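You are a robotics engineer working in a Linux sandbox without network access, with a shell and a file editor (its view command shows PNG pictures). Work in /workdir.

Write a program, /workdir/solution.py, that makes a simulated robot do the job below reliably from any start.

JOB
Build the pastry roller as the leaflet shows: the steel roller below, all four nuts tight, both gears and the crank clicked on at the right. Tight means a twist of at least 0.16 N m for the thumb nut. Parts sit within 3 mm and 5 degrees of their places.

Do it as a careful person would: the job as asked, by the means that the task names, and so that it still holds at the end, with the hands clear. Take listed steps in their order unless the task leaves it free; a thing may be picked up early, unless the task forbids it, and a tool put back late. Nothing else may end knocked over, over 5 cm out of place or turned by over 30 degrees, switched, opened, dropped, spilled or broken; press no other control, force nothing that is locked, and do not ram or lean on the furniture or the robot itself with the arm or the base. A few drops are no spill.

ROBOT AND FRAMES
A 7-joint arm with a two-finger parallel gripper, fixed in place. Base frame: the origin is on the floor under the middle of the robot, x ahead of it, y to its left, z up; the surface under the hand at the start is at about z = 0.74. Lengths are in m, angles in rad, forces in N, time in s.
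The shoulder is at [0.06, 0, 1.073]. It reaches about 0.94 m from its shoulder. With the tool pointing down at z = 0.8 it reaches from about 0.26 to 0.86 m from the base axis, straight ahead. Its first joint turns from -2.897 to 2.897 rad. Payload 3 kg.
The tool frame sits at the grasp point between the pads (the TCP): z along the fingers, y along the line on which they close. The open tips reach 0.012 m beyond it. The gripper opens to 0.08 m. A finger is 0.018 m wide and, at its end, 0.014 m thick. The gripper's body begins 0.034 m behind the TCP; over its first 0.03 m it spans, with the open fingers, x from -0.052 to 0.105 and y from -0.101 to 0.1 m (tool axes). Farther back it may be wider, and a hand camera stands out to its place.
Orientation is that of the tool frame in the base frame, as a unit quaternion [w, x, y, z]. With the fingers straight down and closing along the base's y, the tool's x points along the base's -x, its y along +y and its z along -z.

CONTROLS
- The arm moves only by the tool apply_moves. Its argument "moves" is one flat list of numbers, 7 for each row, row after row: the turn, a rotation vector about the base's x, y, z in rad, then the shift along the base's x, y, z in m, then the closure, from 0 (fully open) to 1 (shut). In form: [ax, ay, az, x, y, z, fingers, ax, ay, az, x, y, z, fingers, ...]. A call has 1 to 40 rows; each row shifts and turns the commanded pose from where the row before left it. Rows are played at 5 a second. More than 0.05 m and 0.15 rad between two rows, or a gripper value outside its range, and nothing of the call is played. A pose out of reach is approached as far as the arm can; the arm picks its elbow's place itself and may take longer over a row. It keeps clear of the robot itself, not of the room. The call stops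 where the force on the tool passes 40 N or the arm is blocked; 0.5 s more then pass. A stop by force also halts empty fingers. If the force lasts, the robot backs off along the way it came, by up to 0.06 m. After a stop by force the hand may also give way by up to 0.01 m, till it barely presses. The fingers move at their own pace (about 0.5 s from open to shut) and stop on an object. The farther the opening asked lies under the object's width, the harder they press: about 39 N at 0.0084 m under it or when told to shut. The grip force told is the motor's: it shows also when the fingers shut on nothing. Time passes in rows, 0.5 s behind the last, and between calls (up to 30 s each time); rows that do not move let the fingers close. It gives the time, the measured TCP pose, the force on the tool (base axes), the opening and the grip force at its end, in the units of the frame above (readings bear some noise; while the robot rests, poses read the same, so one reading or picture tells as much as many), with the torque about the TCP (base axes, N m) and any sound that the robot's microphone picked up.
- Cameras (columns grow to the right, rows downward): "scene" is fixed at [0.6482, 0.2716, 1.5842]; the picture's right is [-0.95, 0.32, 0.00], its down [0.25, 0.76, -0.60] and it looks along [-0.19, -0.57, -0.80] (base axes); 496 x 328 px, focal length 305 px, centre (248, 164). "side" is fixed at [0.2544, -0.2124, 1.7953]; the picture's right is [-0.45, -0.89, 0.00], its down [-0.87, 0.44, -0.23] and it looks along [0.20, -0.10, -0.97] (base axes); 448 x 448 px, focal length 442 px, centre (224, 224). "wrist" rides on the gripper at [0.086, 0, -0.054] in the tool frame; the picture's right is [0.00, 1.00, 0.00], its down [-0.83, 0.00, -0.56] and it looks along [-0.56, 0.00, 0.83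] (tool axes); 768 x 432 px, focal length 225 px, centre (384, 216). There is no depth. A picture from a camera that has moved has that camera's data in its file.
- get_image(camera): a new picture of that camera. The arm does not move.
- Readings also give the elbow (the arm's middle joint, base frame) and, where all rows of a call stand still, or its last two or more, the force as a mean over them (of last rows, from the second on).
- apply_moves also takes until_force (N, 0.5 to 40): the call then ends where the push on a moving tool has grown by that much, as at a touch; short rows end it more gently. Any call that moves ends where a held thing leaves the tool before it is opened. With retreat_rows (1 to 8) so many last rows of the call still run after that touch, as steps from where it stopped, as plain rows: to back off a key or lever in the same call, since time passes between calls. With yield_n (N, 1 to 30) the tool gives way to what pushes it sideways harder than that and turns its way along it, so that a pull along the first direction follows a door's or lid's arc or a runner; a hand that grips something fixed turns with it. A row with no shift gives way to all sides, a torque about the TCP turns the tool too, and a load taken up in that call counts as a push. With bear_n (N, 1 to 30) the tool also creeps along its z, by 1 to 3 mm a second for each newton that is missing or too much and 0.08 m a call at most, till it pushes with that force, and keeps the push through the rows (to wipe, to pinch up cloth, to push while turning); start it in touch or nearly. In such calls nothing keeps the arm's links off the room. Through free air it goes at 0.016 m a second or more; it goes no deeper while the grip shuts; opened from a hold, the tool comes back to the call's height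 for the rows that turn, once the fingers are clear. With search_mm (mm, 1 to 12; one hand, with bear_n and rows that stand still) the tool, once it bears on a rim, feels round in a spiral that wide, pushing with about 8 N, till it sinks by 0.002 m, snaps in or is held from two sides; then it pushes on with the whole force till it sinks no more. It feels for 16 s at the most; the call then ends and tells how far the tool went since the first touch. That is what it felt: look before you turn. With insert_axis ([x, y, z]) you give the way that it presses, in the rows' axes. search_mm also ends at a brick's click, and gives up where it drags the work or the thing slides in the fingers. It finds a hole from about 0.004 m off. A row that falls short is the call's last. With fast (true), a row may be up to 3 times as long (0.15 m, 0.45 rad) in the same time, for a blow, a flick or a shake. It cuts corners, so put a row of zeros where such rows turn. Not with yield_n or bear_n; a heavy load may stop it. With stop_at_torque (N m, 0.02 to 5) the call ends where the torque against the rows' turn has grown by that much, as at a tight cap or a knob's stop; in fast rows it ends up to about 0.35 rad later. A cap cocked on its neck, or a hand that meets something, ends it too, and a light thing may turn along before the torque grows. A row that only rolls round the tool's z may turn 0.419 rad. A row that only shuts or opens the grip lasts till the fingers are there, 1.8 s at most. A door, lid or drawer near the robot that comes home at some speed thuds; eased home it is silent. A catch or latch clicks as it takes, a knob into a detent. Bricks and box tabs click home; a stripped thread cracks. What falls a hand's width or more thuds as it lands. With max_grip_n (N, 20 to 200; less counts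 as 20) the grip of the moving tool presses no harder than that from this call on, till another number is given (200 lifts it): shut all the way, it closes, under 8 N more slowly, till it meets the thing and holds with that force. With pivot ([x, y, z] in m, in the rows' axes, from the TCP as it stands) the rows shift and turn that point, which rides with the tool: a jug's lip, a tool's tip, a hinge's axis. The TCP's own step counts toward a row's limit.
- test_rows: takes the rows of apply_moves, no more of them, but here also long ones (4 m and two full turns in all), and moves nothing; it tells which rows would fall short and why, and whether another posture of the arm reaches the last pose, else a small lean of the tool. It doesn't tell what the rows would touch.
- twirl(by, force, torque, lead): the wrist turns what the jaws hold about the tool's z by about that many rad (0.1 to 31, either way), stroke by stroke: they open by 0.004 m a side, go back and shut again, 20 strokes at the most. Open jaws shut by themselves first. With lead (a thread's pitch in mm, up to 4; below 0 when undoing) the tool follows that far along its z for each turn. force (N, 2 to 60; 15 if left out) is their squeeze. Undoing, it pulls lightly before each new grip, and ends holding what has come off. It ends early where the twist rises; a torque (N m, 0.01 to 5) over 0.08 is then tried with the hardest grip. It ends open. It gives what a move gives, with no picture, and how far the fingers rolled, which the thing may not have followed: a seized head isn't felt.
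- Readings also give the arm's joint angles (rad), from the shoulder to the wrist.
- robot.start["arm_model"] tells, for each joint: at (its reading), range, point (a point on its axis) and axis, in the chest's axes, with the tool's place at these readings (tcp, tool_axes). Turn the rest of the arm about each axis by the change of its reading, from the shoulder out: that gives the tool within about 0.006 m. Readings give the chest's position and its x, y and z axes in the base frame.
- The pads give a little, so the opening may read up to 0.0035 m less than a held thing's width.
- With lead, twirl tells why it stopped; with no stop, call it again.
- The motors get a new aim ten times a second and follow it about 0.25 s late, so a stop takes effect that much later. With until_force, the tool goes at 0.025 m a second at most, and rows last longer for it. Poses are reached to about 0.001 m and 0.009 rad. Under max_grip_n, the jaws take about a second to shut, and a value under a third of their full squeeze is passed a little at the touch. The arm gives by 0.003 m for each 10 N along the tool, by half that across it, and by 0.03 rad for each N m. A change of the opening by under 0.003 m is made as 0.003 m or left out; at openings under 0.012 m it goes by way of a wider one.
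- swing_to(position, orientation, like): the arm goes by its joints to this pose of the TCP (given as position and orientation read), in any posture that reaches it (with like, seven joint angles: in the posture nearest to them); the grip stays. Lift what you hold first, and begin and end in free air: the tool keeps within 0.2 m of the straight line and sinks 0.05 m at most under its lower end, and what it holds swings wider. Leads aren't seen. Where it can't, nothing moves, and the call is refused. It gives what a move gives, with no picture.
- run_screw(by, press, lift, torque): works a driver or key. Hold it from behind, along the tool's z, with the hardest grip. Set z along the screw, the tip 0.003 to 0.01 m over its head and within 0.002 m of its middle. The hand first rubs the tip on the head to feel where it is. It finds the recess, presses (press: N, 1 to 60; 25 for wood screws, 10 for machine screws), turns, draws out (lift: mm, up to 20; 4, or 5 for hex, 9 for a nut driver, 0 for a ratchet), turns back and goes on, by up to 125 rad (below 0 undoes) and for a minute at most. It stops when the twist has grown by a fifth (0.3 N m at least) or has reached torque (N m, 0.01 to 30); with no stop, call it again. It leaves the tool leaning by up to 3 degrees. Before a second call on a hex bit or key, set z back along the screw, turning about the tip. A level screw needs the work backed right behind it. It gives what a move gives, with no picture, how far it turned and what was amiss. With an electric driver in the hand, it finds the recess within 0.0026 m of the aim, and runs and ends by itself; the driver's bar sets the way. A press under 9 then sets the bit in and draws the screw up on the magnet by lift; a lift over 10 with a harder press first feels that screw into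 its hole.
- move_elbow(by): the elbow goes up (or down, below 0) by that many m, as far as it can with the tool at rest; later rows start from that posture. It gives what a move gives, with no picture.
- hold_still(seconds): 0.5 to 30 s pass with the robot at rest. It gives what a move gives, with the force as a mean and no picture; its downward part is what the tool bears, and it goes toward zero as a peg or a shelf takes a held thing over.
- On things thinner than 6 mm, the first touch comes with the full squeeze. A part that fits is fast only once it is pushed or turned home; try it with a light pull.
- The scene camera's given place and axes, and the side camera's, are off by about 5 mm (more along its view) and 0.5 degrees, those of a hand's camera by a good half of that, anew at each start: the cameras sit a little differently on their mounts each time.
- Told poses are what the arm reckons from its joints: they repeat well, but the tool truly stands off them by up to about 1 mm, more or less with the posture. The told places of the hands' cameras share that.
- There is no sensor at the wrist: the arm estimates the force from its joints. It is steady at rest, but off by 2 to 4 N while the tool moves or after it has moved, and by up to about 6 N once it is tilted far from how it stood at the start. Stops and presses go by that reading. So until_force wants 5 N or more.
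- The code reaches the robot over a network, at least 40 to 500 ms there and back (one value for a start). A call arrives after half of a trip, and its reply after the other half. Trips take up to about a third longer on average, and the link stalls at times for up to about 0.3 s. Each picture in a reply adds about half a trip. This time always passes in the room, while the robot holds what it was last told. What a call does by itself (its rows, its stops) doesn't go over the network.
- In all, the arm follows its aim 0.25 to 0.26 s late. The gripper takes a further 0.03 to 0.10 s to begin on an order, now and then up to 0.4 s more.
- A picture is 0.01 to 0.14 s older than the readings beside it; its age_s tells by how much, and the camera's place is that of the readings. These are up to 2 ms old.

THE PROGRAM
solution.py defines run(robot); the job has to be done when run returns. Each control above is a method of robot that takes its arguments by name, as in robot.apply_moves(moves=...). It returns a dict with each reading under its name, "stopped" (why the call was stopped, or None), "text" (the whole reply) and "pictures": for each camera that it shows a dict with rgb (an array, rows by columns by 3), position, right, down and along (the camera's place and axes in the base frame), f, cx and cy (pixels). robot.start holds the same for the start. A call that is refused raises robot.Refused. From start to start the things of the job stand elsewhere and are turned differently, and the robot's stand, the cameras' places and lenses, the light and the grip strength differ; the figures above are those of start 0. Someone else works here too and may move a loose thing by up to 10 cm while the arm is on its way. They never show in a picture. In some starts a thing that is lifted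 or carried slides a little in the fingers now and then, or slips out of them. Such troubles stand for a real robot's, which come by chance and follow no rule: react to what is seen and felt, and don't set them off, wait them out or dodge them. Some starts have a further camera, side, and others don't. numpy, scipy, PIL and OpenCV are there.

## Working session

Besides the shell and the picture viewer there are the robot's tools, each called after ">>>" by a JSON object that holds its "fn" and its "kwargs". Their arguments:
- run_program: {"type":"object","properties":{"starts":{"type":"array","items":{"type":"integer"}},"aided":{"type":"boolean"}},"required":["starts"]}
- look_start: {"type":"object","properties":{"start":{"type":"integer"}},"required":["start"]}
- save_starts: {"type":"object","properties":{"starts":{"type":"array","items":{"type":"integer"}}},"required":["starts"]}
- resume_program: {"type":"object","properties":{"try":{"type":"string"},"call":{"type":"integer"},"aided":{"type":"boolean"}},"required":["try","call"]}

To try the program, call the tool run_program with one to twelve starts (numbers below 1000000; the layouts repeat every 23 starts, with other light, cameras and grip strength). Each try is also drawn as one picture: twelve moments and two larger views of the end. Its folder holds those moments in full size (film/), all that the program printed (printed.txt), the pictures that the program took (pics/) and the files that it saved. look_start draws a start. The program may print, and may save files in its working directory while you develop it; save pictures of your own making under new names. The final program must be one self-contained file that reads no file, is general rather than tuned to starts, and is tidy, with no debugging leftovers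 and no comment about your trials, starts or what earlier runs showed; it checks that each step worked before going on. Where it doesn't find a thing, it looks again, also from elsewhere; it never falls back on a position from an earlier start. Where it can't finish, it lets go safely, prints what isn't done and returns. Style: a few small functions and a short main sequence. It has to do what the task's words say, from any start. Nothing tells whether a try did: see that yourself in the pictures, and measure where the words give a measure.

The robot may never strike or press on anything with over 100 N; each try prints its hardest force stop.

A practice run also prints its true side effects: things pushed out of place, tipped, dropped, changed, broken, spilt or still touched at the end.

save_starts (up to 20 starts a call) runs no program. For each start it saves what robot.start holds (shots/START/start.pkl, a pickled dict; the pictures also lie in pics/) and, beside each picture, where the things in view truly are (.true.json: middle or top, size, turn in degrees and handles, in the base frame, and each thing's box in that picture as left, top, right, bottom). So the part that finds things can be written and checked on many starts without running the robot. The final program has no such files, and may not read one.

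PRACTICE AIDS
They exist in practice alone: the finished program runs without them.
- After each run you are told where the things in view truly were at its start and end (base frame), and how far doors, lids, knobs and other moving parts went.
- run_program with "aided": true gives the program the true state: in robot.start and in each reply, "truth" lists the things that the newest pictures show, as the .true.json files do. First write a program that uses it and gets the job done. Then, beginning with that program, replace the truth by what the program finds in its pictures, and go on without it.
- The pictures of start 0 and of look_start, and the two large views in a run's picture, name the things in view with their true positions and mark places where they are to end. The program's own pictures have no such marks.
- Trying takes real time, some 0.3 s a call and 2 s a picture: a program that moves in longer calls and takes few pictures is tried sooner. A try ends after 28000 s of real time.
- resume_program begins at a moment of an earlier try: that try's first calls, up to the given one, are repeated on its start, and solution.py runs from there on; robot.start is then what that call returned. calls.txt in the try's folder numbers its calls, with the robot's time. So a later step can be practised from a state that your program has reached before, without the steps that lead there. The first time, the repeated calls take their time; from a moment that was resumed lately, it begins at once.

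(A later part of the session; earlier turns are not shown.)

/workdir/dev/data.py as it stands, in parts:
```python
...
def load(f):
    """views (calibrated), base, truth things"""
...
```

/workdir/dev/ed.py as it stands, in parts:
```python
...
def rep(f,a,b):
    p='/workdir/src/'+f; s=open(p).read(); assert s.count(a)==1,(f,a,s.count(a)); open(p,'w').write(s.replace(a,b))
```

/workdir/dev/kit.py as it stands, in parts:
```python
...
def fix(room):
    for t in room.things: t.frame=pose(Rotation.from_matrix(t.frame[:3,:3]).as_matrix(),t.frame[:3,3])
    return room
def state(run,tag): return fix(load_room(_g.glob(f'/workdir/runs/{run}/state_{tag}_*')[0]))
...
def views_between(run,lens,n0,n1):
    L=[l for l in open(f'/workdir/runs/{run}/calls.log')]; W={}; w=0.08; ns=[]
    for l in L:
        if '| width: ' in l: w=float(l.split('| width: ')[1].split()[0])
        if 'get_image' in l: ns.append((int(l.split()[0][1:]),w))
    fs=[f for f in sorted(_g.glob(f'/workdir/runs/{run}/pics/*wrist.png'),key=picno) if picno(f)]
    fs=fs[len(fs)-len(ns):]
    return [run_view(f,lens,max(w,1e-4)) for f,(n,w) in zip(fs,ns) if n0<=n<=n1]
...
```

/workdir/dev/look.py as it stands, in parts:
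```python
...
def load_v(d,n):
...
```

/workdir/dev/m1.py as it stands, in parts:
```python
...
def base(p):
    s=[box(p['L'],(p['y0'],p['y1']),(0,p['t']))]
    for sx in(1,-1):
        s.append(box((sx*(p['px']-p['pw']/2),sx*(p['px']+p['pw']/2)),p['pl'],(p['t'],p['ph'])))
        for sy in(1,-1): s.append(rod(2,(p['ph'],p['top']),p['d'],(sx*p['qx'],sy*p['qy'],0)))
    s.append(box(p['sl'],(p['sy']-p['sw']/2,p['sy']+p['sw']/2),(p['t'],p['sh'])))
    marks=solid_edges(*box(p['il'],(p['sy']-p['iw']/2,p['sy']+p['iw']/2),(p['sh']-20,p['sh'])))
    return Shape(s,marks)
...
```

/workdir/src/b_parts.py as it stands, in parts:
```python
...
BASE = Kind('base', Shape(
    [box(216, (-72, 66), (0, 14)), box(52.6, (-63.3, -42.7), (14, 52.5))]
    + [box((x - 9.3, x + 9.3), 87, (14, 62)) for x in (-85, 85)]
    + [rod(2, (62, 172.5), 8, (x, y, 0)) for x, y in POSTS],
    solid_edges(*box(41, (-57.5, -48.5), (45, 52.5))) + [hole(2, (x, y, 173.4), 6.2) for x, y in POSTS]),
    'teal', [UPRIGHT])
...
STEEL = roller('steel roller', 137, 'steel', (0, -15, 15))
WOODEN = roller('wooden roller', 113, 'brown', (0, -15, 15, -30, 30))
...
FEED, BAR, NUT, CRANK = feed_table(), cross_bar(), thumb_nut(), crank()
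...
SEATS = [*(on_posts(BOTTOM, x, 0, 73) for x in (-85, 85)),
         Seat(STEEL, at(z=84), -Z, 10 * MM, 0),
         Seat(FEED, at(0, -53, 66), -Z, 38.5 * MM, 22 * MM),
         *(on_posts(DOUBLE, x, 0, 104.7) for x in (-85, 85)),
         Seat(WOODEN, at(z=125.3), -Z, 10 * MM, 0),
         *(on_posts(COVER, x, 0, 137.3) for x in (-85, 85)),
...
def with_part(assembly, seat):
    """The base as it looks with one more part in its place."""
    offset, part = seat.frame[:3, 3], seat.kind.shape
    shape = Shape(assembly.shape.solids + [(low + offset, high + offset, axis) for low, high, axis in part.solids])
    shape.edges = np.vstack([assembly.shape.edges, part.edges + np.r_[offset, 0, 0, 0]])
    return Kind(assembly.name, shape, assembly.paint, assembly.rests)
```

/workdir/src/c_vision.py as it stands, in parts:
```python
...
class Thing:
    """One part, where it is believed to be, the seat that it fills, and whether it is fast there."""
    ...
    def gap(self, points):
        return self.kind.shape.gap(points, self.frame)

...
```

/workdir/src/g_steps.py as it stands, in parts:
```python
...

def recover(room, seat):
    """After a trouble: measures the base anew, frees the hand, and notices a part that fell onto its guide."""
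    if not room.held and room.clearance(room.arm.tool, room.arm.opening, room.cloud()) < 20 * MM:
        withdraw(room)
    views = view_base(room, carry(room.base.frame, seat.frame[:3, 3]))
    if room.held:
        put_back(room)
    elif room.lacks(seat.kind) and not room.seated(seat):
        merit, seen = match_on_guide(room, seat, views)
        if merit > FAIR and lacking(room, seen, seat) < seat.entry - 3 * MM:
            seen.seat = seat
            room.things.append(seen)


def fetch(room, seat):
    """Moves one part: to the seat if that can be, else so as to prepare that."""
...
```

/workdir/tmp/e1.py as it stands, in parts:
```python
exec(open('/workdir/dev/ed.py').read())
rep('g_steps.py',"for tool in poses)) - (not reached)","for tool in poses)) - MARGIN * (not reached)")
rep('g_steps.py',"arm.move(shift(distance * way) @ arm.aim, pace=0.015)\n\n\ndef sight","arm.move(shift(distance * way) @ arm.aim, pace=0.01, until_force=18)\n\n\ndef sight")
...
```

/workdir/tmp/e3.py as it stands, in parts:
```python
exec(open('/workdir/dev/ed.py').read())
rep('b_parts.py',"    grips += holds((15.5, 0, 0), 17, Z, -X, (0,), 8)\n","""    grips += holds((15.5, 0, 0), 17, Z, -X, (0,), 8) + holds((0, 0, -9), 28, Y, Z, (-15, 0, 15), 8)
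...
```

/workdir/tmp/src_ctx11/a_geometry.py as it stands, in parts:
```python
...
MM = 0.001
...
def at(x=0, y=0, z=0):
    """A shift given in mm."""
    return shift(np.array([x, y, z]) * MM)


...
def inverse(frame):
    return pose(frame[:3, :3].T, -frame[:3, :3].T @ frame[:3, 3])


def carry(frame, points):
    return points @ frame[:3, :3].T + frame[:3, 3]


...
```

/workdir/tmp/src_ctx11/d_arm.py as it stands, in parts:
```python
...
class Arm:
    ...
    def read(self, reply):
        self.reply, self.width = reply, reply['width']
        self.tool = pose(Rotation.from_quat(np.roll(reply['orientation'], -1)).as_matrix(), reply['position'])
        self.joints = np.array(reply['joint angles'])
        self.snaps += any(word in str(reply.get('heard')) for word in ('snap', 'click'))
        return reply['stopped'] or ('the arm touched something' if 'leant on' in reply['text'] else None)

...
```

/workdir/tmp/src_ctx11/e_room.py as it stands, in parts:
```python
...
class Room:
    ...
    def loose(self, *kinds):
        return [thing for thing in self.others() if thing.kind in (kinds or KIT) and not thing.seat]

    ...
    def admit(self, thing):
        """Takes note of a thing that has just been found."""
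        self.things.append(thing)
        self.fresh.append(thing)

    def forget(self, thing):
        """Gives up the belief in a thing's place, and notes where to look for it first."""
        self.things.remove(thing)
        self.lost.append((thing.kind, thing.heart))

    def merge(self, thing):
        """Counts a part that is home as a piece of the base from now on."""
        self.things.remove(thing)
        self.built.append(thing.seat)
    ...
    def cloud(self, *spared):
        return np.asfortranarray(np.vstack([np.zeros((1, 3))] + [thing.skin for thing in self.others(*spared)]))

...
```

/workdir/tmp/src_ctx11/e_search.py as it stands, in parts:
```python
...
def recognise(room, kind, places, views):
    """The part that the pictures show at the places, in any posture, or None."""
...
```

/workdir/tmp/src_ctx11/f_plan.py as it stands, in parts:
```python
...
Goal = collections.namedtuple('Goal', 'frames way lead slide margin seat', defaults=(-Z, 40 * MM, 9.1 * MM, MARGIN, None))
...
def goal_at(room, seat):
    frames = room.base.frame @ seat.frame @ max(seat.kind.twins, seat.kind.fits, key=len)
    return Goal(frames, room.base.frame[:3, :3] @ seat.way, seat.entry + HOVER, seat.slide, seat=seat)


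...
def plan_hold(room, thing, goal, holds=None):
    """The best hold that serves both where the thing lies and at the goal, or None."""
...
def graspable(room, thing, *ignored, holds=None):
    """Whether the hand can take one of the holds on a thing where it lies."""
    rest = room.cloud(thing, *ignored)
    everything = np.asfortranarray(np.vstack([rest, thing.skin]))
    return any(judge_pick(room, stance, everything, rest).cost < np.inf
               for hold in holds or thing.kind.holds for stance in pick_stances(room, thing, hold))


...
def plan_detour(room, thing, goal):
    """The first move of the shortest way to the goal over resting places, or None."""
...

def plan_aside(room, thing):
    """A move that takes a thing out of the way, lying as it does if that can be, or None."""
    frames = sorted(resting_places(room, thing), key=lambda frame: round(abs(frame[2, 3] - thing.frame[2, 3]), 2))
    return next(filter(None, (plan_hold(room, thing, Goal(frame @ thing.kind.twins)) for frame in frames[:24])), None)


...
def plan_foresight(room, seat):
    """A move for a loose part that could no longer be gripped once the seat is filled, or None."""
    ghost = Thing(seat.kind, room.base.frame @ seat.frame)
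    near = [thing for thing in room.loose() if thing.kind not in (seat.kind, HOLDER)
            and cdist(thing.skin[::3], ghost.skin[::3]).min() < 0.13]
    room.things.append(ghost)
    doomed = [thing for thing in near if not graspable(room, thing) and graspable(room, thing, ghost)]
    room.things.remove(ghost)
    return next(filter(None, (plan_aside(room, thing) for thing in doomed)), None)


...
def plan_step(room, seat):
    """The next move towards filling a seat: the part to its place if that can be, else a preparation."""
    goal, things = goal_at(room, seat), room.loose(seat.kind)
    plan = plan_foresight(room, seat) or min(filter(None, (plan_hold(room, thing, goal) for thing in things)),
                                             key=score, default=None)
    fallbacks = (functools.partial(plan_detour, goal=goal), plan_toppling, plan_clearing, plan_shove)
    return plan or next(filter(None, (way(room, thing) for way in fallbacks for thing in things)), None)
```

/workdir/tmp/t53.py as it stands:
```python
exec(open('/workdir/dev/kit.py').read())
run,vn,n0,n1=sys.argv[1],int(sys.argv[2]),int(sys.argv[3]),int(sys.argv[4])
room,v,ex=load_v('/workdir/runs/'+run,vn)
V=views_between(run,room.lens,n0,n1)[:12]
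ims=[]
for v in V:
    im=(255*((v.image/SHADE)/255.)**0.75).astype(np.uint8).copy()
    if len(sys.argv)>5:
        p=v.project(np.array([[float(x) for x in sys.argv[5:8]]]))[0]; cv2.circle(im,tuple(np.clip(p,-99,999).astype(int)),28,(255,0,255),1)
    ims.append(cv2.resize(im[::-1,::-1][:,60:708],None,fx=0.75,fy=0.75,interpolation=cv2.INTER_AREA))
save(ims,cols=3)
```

```bash
cd /workdir && cat tmp/o1.txt; echo ---; cat > tmp/t128.py <<'E'
exec(open('/workdir/dev/kit.py').read())
import cProfile,pstats,signal
P=pickle.load(open('/workdir/tmp/lodged.pkl','rb')); P=[P[i] for i in (0,1,2,4,6,7,10,12,13,15)]
room=state('046_start158',14); nut=room.loose(NUT)[0]
def stop(*a): raise KeyboardInterrupt
signal.signal(signal.SIGALRM,stop); signal.alarm(60)
pr=cProfile.Profile(); pr.enable()
try:
    nut.frame=room.base.frame@at(31,0,-1)@P[0]; goal=goal_at(room,SEATS[14]); plan=plan_hold(room,nut,goal) or plan_detour(room,nut,goal); print(plan and plan.cost)
except KeyboardInterrupt: print('slow')
pr.disable(); pstats.Stats(pr).sort_stats('cumtime').print_stats(16)
E
OMP_NUM_THREADS=1 timeout 100 python3 tmp/t128.py 2>&1 | grep -v '^$' | cut -c1-130
```

```text
5(6+0s) 6(14+0s) 4(1+0s) 4(1+0s) 9(64+0s) 6(3+0s) NONE(4+126s) 6(2+0s) 10(75+0s) 6(3+0s) ---
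5.400844148324625
         5916466 function calls (5916016 primitive calls) in 7.120 seconds
   Ordered by: cumulative time
   List reduced from 239 to 16 due to restriction <16>
   ncalls  tottime  percall  cumtime  percall filename:lineno(function)
     1383    0.010    0.000    5.906    0.004 /workdir/src/f_plan.py:52(strain)
        2    0.002    0.001    5.643    2.822 /workdir/src/f_plan.py:104(plan_hold)
     1134    0.027    0.000    5.547    0.005 /workdir/src/f_plan.py:77(judge_place)
       56    0.002    0.000    5.466    0.098 /workdir/src/f_plan.py:88(best_stance)
       32    0.001    0.000    5.371    0.168 /workdir/src/f_plan.py:100(best_place)
      960    0.001    0.000    5.351    0.006 /workdir/src/f_plan.py:101(<lambda>)
      672    0.004    0.000    4.788    0.007 /workdir/src/e_room.py:84(posture)
        1    0.001    0.001    4.502    4.502 /workdir/src/f_plan.py:155(plan_detour)
      681    0.012    0.000    3.990    0.006 /workdir/src/d_arm.py:65(posture)
     1356    0.273    0.000    3.551    0.003 /workdir/src/d_arm.py:43(solve)
     1236    0.002    0.000    3.077    0.002 /workdir/src/d_arm.py:74(<genexpr>)
      676    0.000    0.000    3.077    0.005 {built-in method builtins.next}
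     1472    0.003    0.000    3.076    0.002 /workdir/src/d_arm.py:73(<genexpr>)
     9256    1.416    0.000    1.827    0.000 /workdir/src/a_geometry.py:143(gap)
    19915    0.902    0.000    1.747    0.000 /workdir/src/d_arm.py:33(forward)
     7596    0.064    0.000    1.717    0.000 /workdir/src/e_room.py:73(clearance)
```

```bash
cd /workdir && cat > tmp/e4.py <<'E'
exec(open('/workdir/dev/ed.py').read())
rep('e_room.py','''        self.things.remove(thing)
        self.built.append(thing.seat)
        self.base.kind = with_part(self.base.kind, thing.seat)
''','''        self.things.remove(thing)
        self.count_built(self.built + [thing.seat])

    def count_built(self, seats):
        self.built, self.base.kind = seats, functools.reduce(with_part, seats, BASE)
''')
rep('g_steps.py','''def recover(room, seat):
    """After a trouble: measures the base anew, frees the hand, and notices a part that fell onto its guide."""
''','''def check_roller(room, views):
    """Fits the roller that was built in last once more, if a knock has thrown it out of its grooves."""
    built, seat = room.built, room.built[-1]
    home = room.base.frame @ seat.frame
    room.count_built(built[:-1])
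    seen = recognise(room, seat.kind, [(view, home[:3, 3] - 0.02 * Z, 0.03) for view in views], views)
    if seen and np.abs(carry(inverse(home) @ seen.frame, np.outer((-0.085, 0.085), X))[:, 1:]).max() > 5 * MM:
        print(f'{seat.kind.name}: it was knocked out of its grooves')
        room.admit(seen)
        fill(room, seat)
    else:
        room.count_built(built)


def recover(room, seat):
    """After a trouble: measures the base anew, frees the hand, and sees what a falling part has done."""
''')
rep('g_steps.py','''            seen.seat = seat
            room.things.append(seen)
''','''            seen.seat = seat
            room.things.append(seen)
        elif room.built and room.built[-1].kind in (STEEL, WOODEN):
            check_roller(room, views)
''')
rep('f_plan.py',"def plan_aside(room, thing):","def plan_aside(room, thing, holds=None):")
rep('f_plan.py',"    return next(filter(None, (plan_hold(room, thing, Goal(frame @ thing.kind.twins)) for frame in frames[:24])), None)","    goals = [Goal(frame @ thing.kind.twins) for frame in frames[:24]]\n    return next(filter(None, (plan_hold(room, thing, goal, holds) for goal in goals)), None)")
rep('f_plan.py','''    doomed = [thing for thing in near if not graspable(room, thing) and graspable(room, thing, ghost)]
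''','''    doomed = [(thing, holds) for thing in near if not graspable(room, thing) for holds in (thing.kind.holds, thing.kind.spares)
              if graspable(room, thing, ghost, holds=holds) and not graspable(room, thing, holds=holds)]
''')
rep('f_plan.py',"(plan_aside(room, thing) for thing in doomed)","(plan_aside(room, thing, holds) for thing, holds in doomed)")
E
python3 tmp/e4.py; python3 dev/build.py >/dev/null; grep -E 'TROUBLE the (feed table|bearing cover) slipped' runs/04[1-7]_*/log.txt runs/03[6-9]_*/log.txt | cut -c6-80; cat > tmp/t129.py <<'E'
exec(open('/workdir/dev/kit.py').read())
import re
def fill(room,seat): print('   REFILL',plan_step(room,seat).cost)
def note(*a,**k): print('  ',*a)
for d in sorted(_g.glob('/workdir/runs/04[1-7]_*')+_g.glob('/workdir/runs/03[6-9]_*')):
    if not os.path.exists(d+'/log.txt'): continue
    L=open(d+'/log.txt').read().splitlines()
    for i,l in enumerate(L):
        m=re.match(r'#(\d+) TROUBLE the (feed table|bearing cover) slipped out \[(\d+)\]',l)
        if m and ' base ' in L[i+1]:
            try: room,v,ex=load_v(d,int(m[3]))
            except Exception as e: print('skip',d,e); continue
            if not room.built or room.built[-1].kind not in (STEEL,WOODEN): continue
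            V=views_between(d.split('/')[-1],room.lens,int(m[1])+1,int(L[i+1].split()[0][1:])); fix(room); t0=time.time()
            print(d.split('/')[-1],m[2],len(V),flush=True); check_roller(room,V)
E
sed -i '1a import os' tmp/t129.py; OMP_NUM_THREADS=1 timeout 550 python3 tmp/t129.py 2>&1 | cut -c1-130
```

```text
041_start138/log.txt:#194 TROUBLE the feed table slipped out [26]
041_start141/log.txt:#378 TROUBLE the bearing cover slipped out [61]
041_start143/log.txt:#192 TROUBLE the feed table slipped out [23]
041_start145/log.txt:#257 TROUBLE the bearing cover slipped out [46]
041_start146/log.txt:#169 TROUBLE the feed table slipped out [22]
041_start146/log.txt:#608 TROUBLE the bearing cover slipped out [63]
041_start148/log.txt:#163 TROUBLE the feed table slipped out [22]
041_start148/log.txt:#551 TROUBLE the bearing cover slipped out [69]
041_start149/log.txt:#189 TROUBLE the feed table slipped out [23]
041_start149/log.txt:#501 TROUBLE the bearing cover slipped out [67]
046_start173/log.txt:#277 TROUBLE the bearing cover slipped out [47]
047_start180/log.txt:#372 TROUBLE the bearing cover slipped out [55]
047_start180/log.txt:#431 TROUBLE the bearing cover slipped out [64]
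047_start191/log.txt:#251 TROUBLE the feed table slipped out [28]
047_start195/log.txt:#147 TROUBLE the feed table slipped out [22]
036_start1/log.txt:#250 TROUBLE the feed table slipped out [29]
036_start1/log.txt:#517 TROUBLE the bearing cover slipped out [69]
036_start3/log.txt:#785 TROUBLE the bearing cover slipped out [70]
036_start3/log.txt:#1196 TROUBLE the bearing cover slipped out [119]
036_start4/log.txt:#319 TROUBLE the bearing cover slipped out [51]
036_start6/log.txt:#377 TROUBLE the feed table slipped out [38]
036_start6/log.txt:#787 TROUBLE the bearing cover slipped out [90]
036_start6/log.txt:#845 TROUBLE the bearing cover slipped out [99]
036_start6/log.txt:#881 TROUBLE the bearing cover slipped out [102]
036_start6/log.txt:#1001 TROUBLE the bearing cover slipped out [129]
036_start7/log.txt:#306 TROUBLE the feed table slipped out [35]
036_start8/log.txt:#941 TROUBLE the bearing cover slipped out [91]
036_start8/log.txt:#1011 TROUBLE the bearing cover slipped out [101]
039_start103/log.txt:#381 TROUBLE the feed table slipped out [28]
039_start105/log.txt:#307 TROUBLE the feed table slipped out [33]
039_start105/log.txt:#537 TROUBLE the bearing cover slipped out [72]
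036_start1 feed table 3
036_start1 bearing cover 3
036_start6 feed table 3
036_start6 bearing cover 3
036_start7 feed table 3
036_start8 bearing cover 3
039_start103 feed table 3
039_start105 feed table 3
041_start138 feed table 3
041_start143 feed table 3
041_start145 bearing cover 3
041_start146 feed table 3
   spot steel roller 0.49 [35. 59. 83.] [ 0. -0. -1.]
steel roller: it was knocked out of its grooves
   REFILL 0.26782929139898404
041_start148 feed table 3
041_start148 bearing cover 3
041_start149 feed table 3
046_start173 bearing cover 3
047_start180 bearing cover 3
047_start191 feed table 3
047_start195 feed table 3
```

```bash
cd /workdir && sed -i 's/print(d.split(.\/.)\[-1\],m\[2\],len(V),flush=True); check_roller(room,V)/seat=room.built[-1]; home=room.base.frame@seat.frame; room.count_built(room.built[:-1]); C=candidates(seat.kind,seat.kind.lies,[(view, home[:3, 3] - 0.02 * Z, 0.03) for view in V],V,room.others(),True); off=lambda t: round(np.abs(carry(inverse(home) @ t.frame, np.outer((-0.085, 0.085), X))[:, 1:]).max()\/MM); print(d.split("_")[-1],seat.kind.name[:5],"home",round(rate(Thing(seat.kind,home),V,room.others(),(0.3,)*6),2),[(round(float(a),2),off(t)) for a,t in C[:3]],flush=True)/' tmp/t129.py; OMP_NUM_THREADS=1 timeout 550 python3 tmp/t129.py 2>&1 | cut -c1-130
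```

```text
start1 steel home 0.63 [(0.63, 1), (0.62, 1), (0.62, 1)]
start1 woode home 0.74 [(0.75, 1), (0.75, 1), (0.75, 1)]
start6 steel home 0.54 [(0.64, 1), (0.63, 1), (0.62, 2)]
start6 woode home 0.61 [(0.73, 2), (0.73, 2), (0.72, 2)]
start7 steel home 0.67 [(0.66, 1), (0.66, 1), (0.66, 1)]
start8 woode home 0.63 [(0.76, 1), (0.75, 1), (0.75, 1)]
start103 steel home 0.67 [(0.66, 1), (0.66, 1), (0.66, 1)]
start105 steel home 0.58 [(0.61, 2), (0.6, 2), (0.6, 2)]
start138 steel home 0.44 [(0.45, 2), (0.43, 1), (0.41, 1)]
start143 steel home 0.68 [(0.69, 2), (0.69, 2), (0.69, 2)]
start145 woode home 0.66 [(0.81, 1), (0.81, 1), (0.79, 1)]
start146 steel home 0.65 [(0.67, 1), (0.67, 1), (0.67, 1)]
start148 steel home 0.7 [(0.71, 1), (0.71, 2), (0.71, 1)]
start148 woode home 0.83 [(0.82, 1), (0.82, 0), (0.79, 1)]
start149 steel home 0.6 [(0.66, 1), (0.65, 1), (0.65, 1)]
start173 woode home 0.79 [(0.84, 1), (0.83, 1), (0.83, 1)]
start180 woode home 0.77 [(0.77, 1), (0.77, 1), (0.77, 1)]
start191 steel home 0.67 [(0.69, 1), (0.68, 1), (0.68, 1)]
start195 steel home 0.62 [(0.64, 1), (0.64, 1), (0.64, 1)]
```

```bash
cd /workdir && grep -E '^#(29[0-9]|3[0-5][0-9]) ' runs/047_start191/log.txt | cut -c1-120; sed -n '300,322p' runs/047_start191/calls.log | grep -v get_image | sed -E "s/\| orientation[^|]*//; s/\| torque[^|]*//; s/\| joint angles.*//; s/\{'position.*\} \|/|/; s/\| finger_force.*//" | cut -c1-170; python3 dev/look.py 047_start191:31 047_start191:32 047_start191:33 047_start191:34 047_start191:35 047_start191:36
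```

```text
#291 spot feed table 0.67 [54. 37. 78.] [-0.  0.9 0.4] err 1 [30]
#291 plan feed table True 5.2 [ 80. -80. 62. 56. 18. 53.] 
#296 relook 0.68 [ 0.1 0.1 0.1 -0.2 -0.6 -0.6] 
#298 grip None 0.3 
#300 sight 0.65 0.77 [0.7 0.3 0.6 1.6 0.6 0.1] [31]
#307 sight 0.71 0.82 [ 0.3 0.4 0.1 0.4 -0.3 -0.6] [32]
#307 base 0.7 0.72 [-0.  0.4 -0.5 0. ] [-0.1 0.5 -0.5 0. ] 
#309 sight 0.82 0.81 [ 0. -0.  0.  0.1 -0.  0. ] [33]
#311 sight 0.85 0.85 [ 0. -0.1 0.1 0.  0.1 -0.1] [34]
#313 sight 0.67 0.86 [ 0.3 0.1 0.6 -0.3 0.3 0.2] [35]
#313 went -1.2 0.0 [-0.4, 0.6, 2.3] 0 
#316 inspect 0.89 [ 0.1 -0.4 -0. -0.4 1.3 -1. ] [36]
#316 TRUE [-0.9 1.2 -0.9] 
#316 SEAT 4 double bearing cpu 44 wall 233 rss 349 
#316 plan double bearing True 0.7 [127. 127.  0.  0.  0. 16.] 
#324 relook 0.9 [-0.  0.  0.1 0.1 -0.2 0.1] 
#326 grip None -0.1 
#328 sight 0.97 0.97 [-0.1 0.2 0.1 0.6 -0.  0.4] [37]
#332 sight 0.98 0.99 [-0.  0.1 -0.  0.1 -0. -0.1] [38]
#332 base 0.61 0.6 [-0.1 -0.2 0.6 -0.2] [-0.2 -0.2 0.7 -0.2] 
#334 sight 0.97 0.96 [ 0. -0. 0. -0. -0. 0.] [39]
#336 sight 0.97 0.97 [-0.1 -0.  0.1 -0. -0.  0. ] [40]
#338 sight 0.83 0.86 [ 0.  0. -0.1 -0.  0.1 0. ] [41]
#338 went 12.6 9.3 [-1.6, -0.7, 9.0] 0 
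#340 sight 0.92 0.91 [ 0. 0. -0. 0. 0. -0.] [42]
#340 went 12.3 9.3 [-4.2, -3.7, 15.8] 0 
#343 inspect 0.91 [ 2.1 0.5 -0.1 0.1 -0.4 11.5] [43]
#356 base 0.58 0.59 [ 0.1 -0. -0. -0. ] [0.1 0.1 0.2 0. ] 
#356 again 0.88 [ 1.8 0.6 -0.2 0.2 -0.4 12.3] [44]
#301 apply_moves {'moves': '19 rows', 'until_force': 18} | t: 459.6 | position: [0.4815, 0.3526, 1.0296] | force: [0.2, 0.5, -3.8] | width: 0.0038 
#302 swing_to | t: 461.0 | position: [0.4679, 0.3813, 1.0239] | force: [2.7, 0.7, -1.9] | width: 0.0038 
#303 swing_to | t: 462.5 | position: [0.4794, 0.3977, 1.0292] | force: [0.1, 0.2, -2.0] | width: 0.0038 
#304 swing_to | t: 463.9 | position: [0.5075, 0.392, 1.0319] | force: [0.9, 1.0, -1.7] | width: 0.0038 
#305 swing_to | t: 465.5 | position: [0.5392, 0.3653, 1.0245] | force: [0.7, 2.6, -2.8] | width: 0.0038 
#306 apply_moves {'moves': '3 rows'} | t: 466.7 | position: [0.5396, 0.3659, 0.9273] | force: [1.7, 0.6, -2.3] | width: 0.0038 
#308 apply_moves {'moves': '2 rows'} | t: 467.9 | position: [0.5385, 0.3646, 0.9138] | force: [1.1, 1.0, -1.3] | width: 0.0038 
#310 apply_moves {'moves': '2 rows'} | t: 469.1 | position: [0.5382, 0.3635, 0.9033] | force: [1.8, 0.5, -0.8] | width: 0.0038 
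#312 apply_moves {'moves': '10 rows', 'until_force': 12} | t: 471.9 | position: [0.5382, 0.3644, 0.8586] | force: [-0.4, 0.6, 2.3] | width: 0.0038 
#314 apply_moves {'moves': '3 rows'} | t: 473.4 | position: [0.5381, 0.364, 0.8582] | force: [1.2, 1.2, 0.4] | mean force: [0.76, 1.14, 0.84] | width: 0.0136 
#315 apply_moves {'moves': '6 rows', 'until_force': 18} | t: 476.0 | position: [0.5187, 0.3192, 0.8699] | force: [1.5, 1.3, -0.4] | width: 0.0136 
#317 apply_moves {'moves': '2 rows'} | t: 478.2 | position: [0.5186, 0.3198, 0.9174] | force: [1.4, 0.8, -3.1] | width: 0.0258 
#318 swing_to | t: 479.6 | position: [0.46, 0.3861, 0.9124] | force: [1.7, 0.0, -0.5] | width: 0.0258 
#319 swing_to | t: 481.0 | position: [0.4107, 0.424, 0.9027] | force: [3.2, 1.3, 0.7] | width: 0.0258 
#320 swing_to | t: 482.5 | position: [0.3814, 0.4501, 0.8971] | force: [1.6, 0.1, 0.9] | width: 0.0258 
#321 swing_to | t: 483.9 | position: [0.3696, 0.4818, 0.9023] | force: [2.2, 0.6, -0.4] | width: 0.0258 
#322 swing_to | t: 485.3 | position: [0.365, 0.5284, 0.9229] | force: [-1.1, 1.8, 0.2] | width: 0.0258 
```

View /workdir/tmp/a.png

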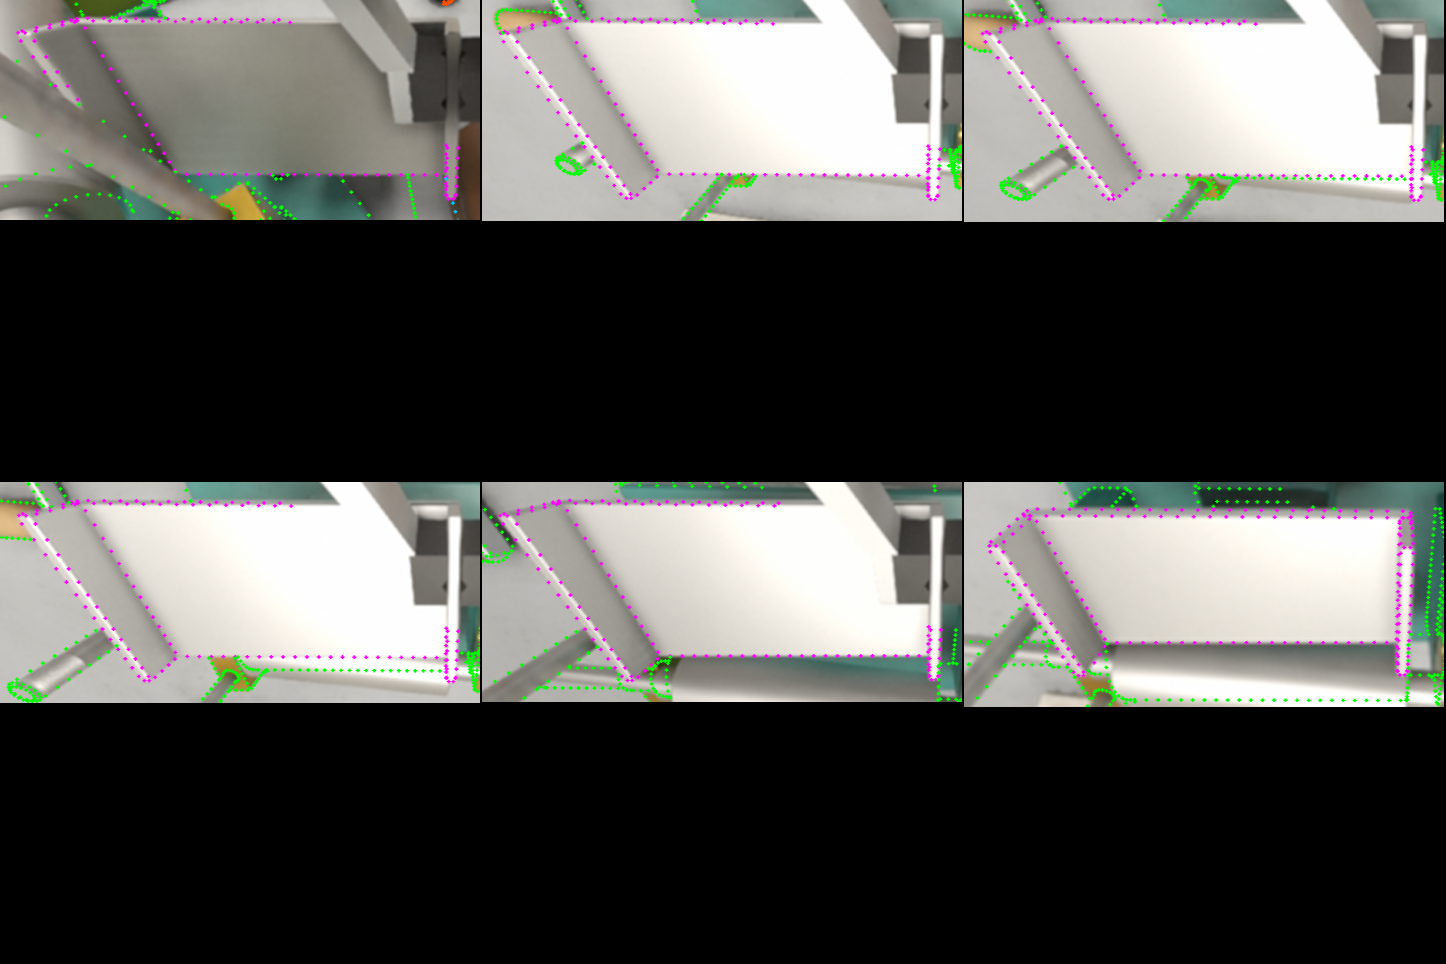

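```bash
cd /workdir && sed -n '297,299p' runs/047_start191/calls.log | sed -E "s/\| orientation[^|]*//; s/\| joint angles.*//" | cut -c1-220; cat > tmp/t130.py <<'E'
exec(open('/workdir/dev/kit.py').read())
room,v,ex=load_v('/workdir/runs/047_start191',30); fix(room); th=room.loose(FEED)[0] if room.loose(FEED) else ex[0]
print(rel(room.base.frame,th.frame).round(0))
rest=room.cloud(th)
for up in range(0,100,6):
    g=Thing(FEED,at(z=up)@th.frame); print(up,round(g.gap(rest)/MM,1),round(Thing(STEEL,room.base.frame@SEATS[2].frame).gap(g.skin)/MM,1),end=' | ')
E
OMP_NUM_THREADS=1 timeout 550 python3 tmp/t130.py; python3 tmp/t53.py 047_start191 30 283 307
```

```text
#297 apply_moves {'moves': '6 rows', 'until_force': 12} | t: 448.1 | position: [0.4819, 0.3522, 0.8035] | force: [1.6, 1.6, 1.2] | torque: [-0.18, 0.13, 0.18] | width: 0.0139 | finger_force: 0.0 
#298 apply_moves {'moves': '7 rows'} | t: 450.0 | position: [0.4816, 0.3521, 0.8033] | force: [1.5, 1.6, 1.1] | mean force: [1.61, 1.59, 1.19] | torque: [-0.21, 0.14, 0.12] | width: 0.0038 | finger_force: 29.7 
#299 apply_moves {'moves': '4 rows'} | t: 451.4 | position: [0.4823, 0.352, 0.8485] | force: [-0.1, 0.2, -2.4] | torque: [-0.05, 0.11, -0.07] | width: 0.0038 | finger_force: 30.2 
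[  34.  -71. -112.  -37.  -87.   23.]
0 -0.7 4.0 | 6 0.5 1.3 | 12 0.1 -0.5 | 18 -1.5 -2.2 | 24 -1.7 -3.9 | 30 -1.6 -5.6 | 36 -1.6 -7.5 | 42 -1.7 -9.2 | 48 -1.6 -10.8 | 54 -1.7 -12.5 | 60 -1.8 -13.5 | 66 -1.6 -13.5 | 72 -1.9 -9.0 | 78 -1.3 -4.3 | 84 0.8 0.5 | 90 5.3 5.2 | 96 10.2 10.1 | 
```

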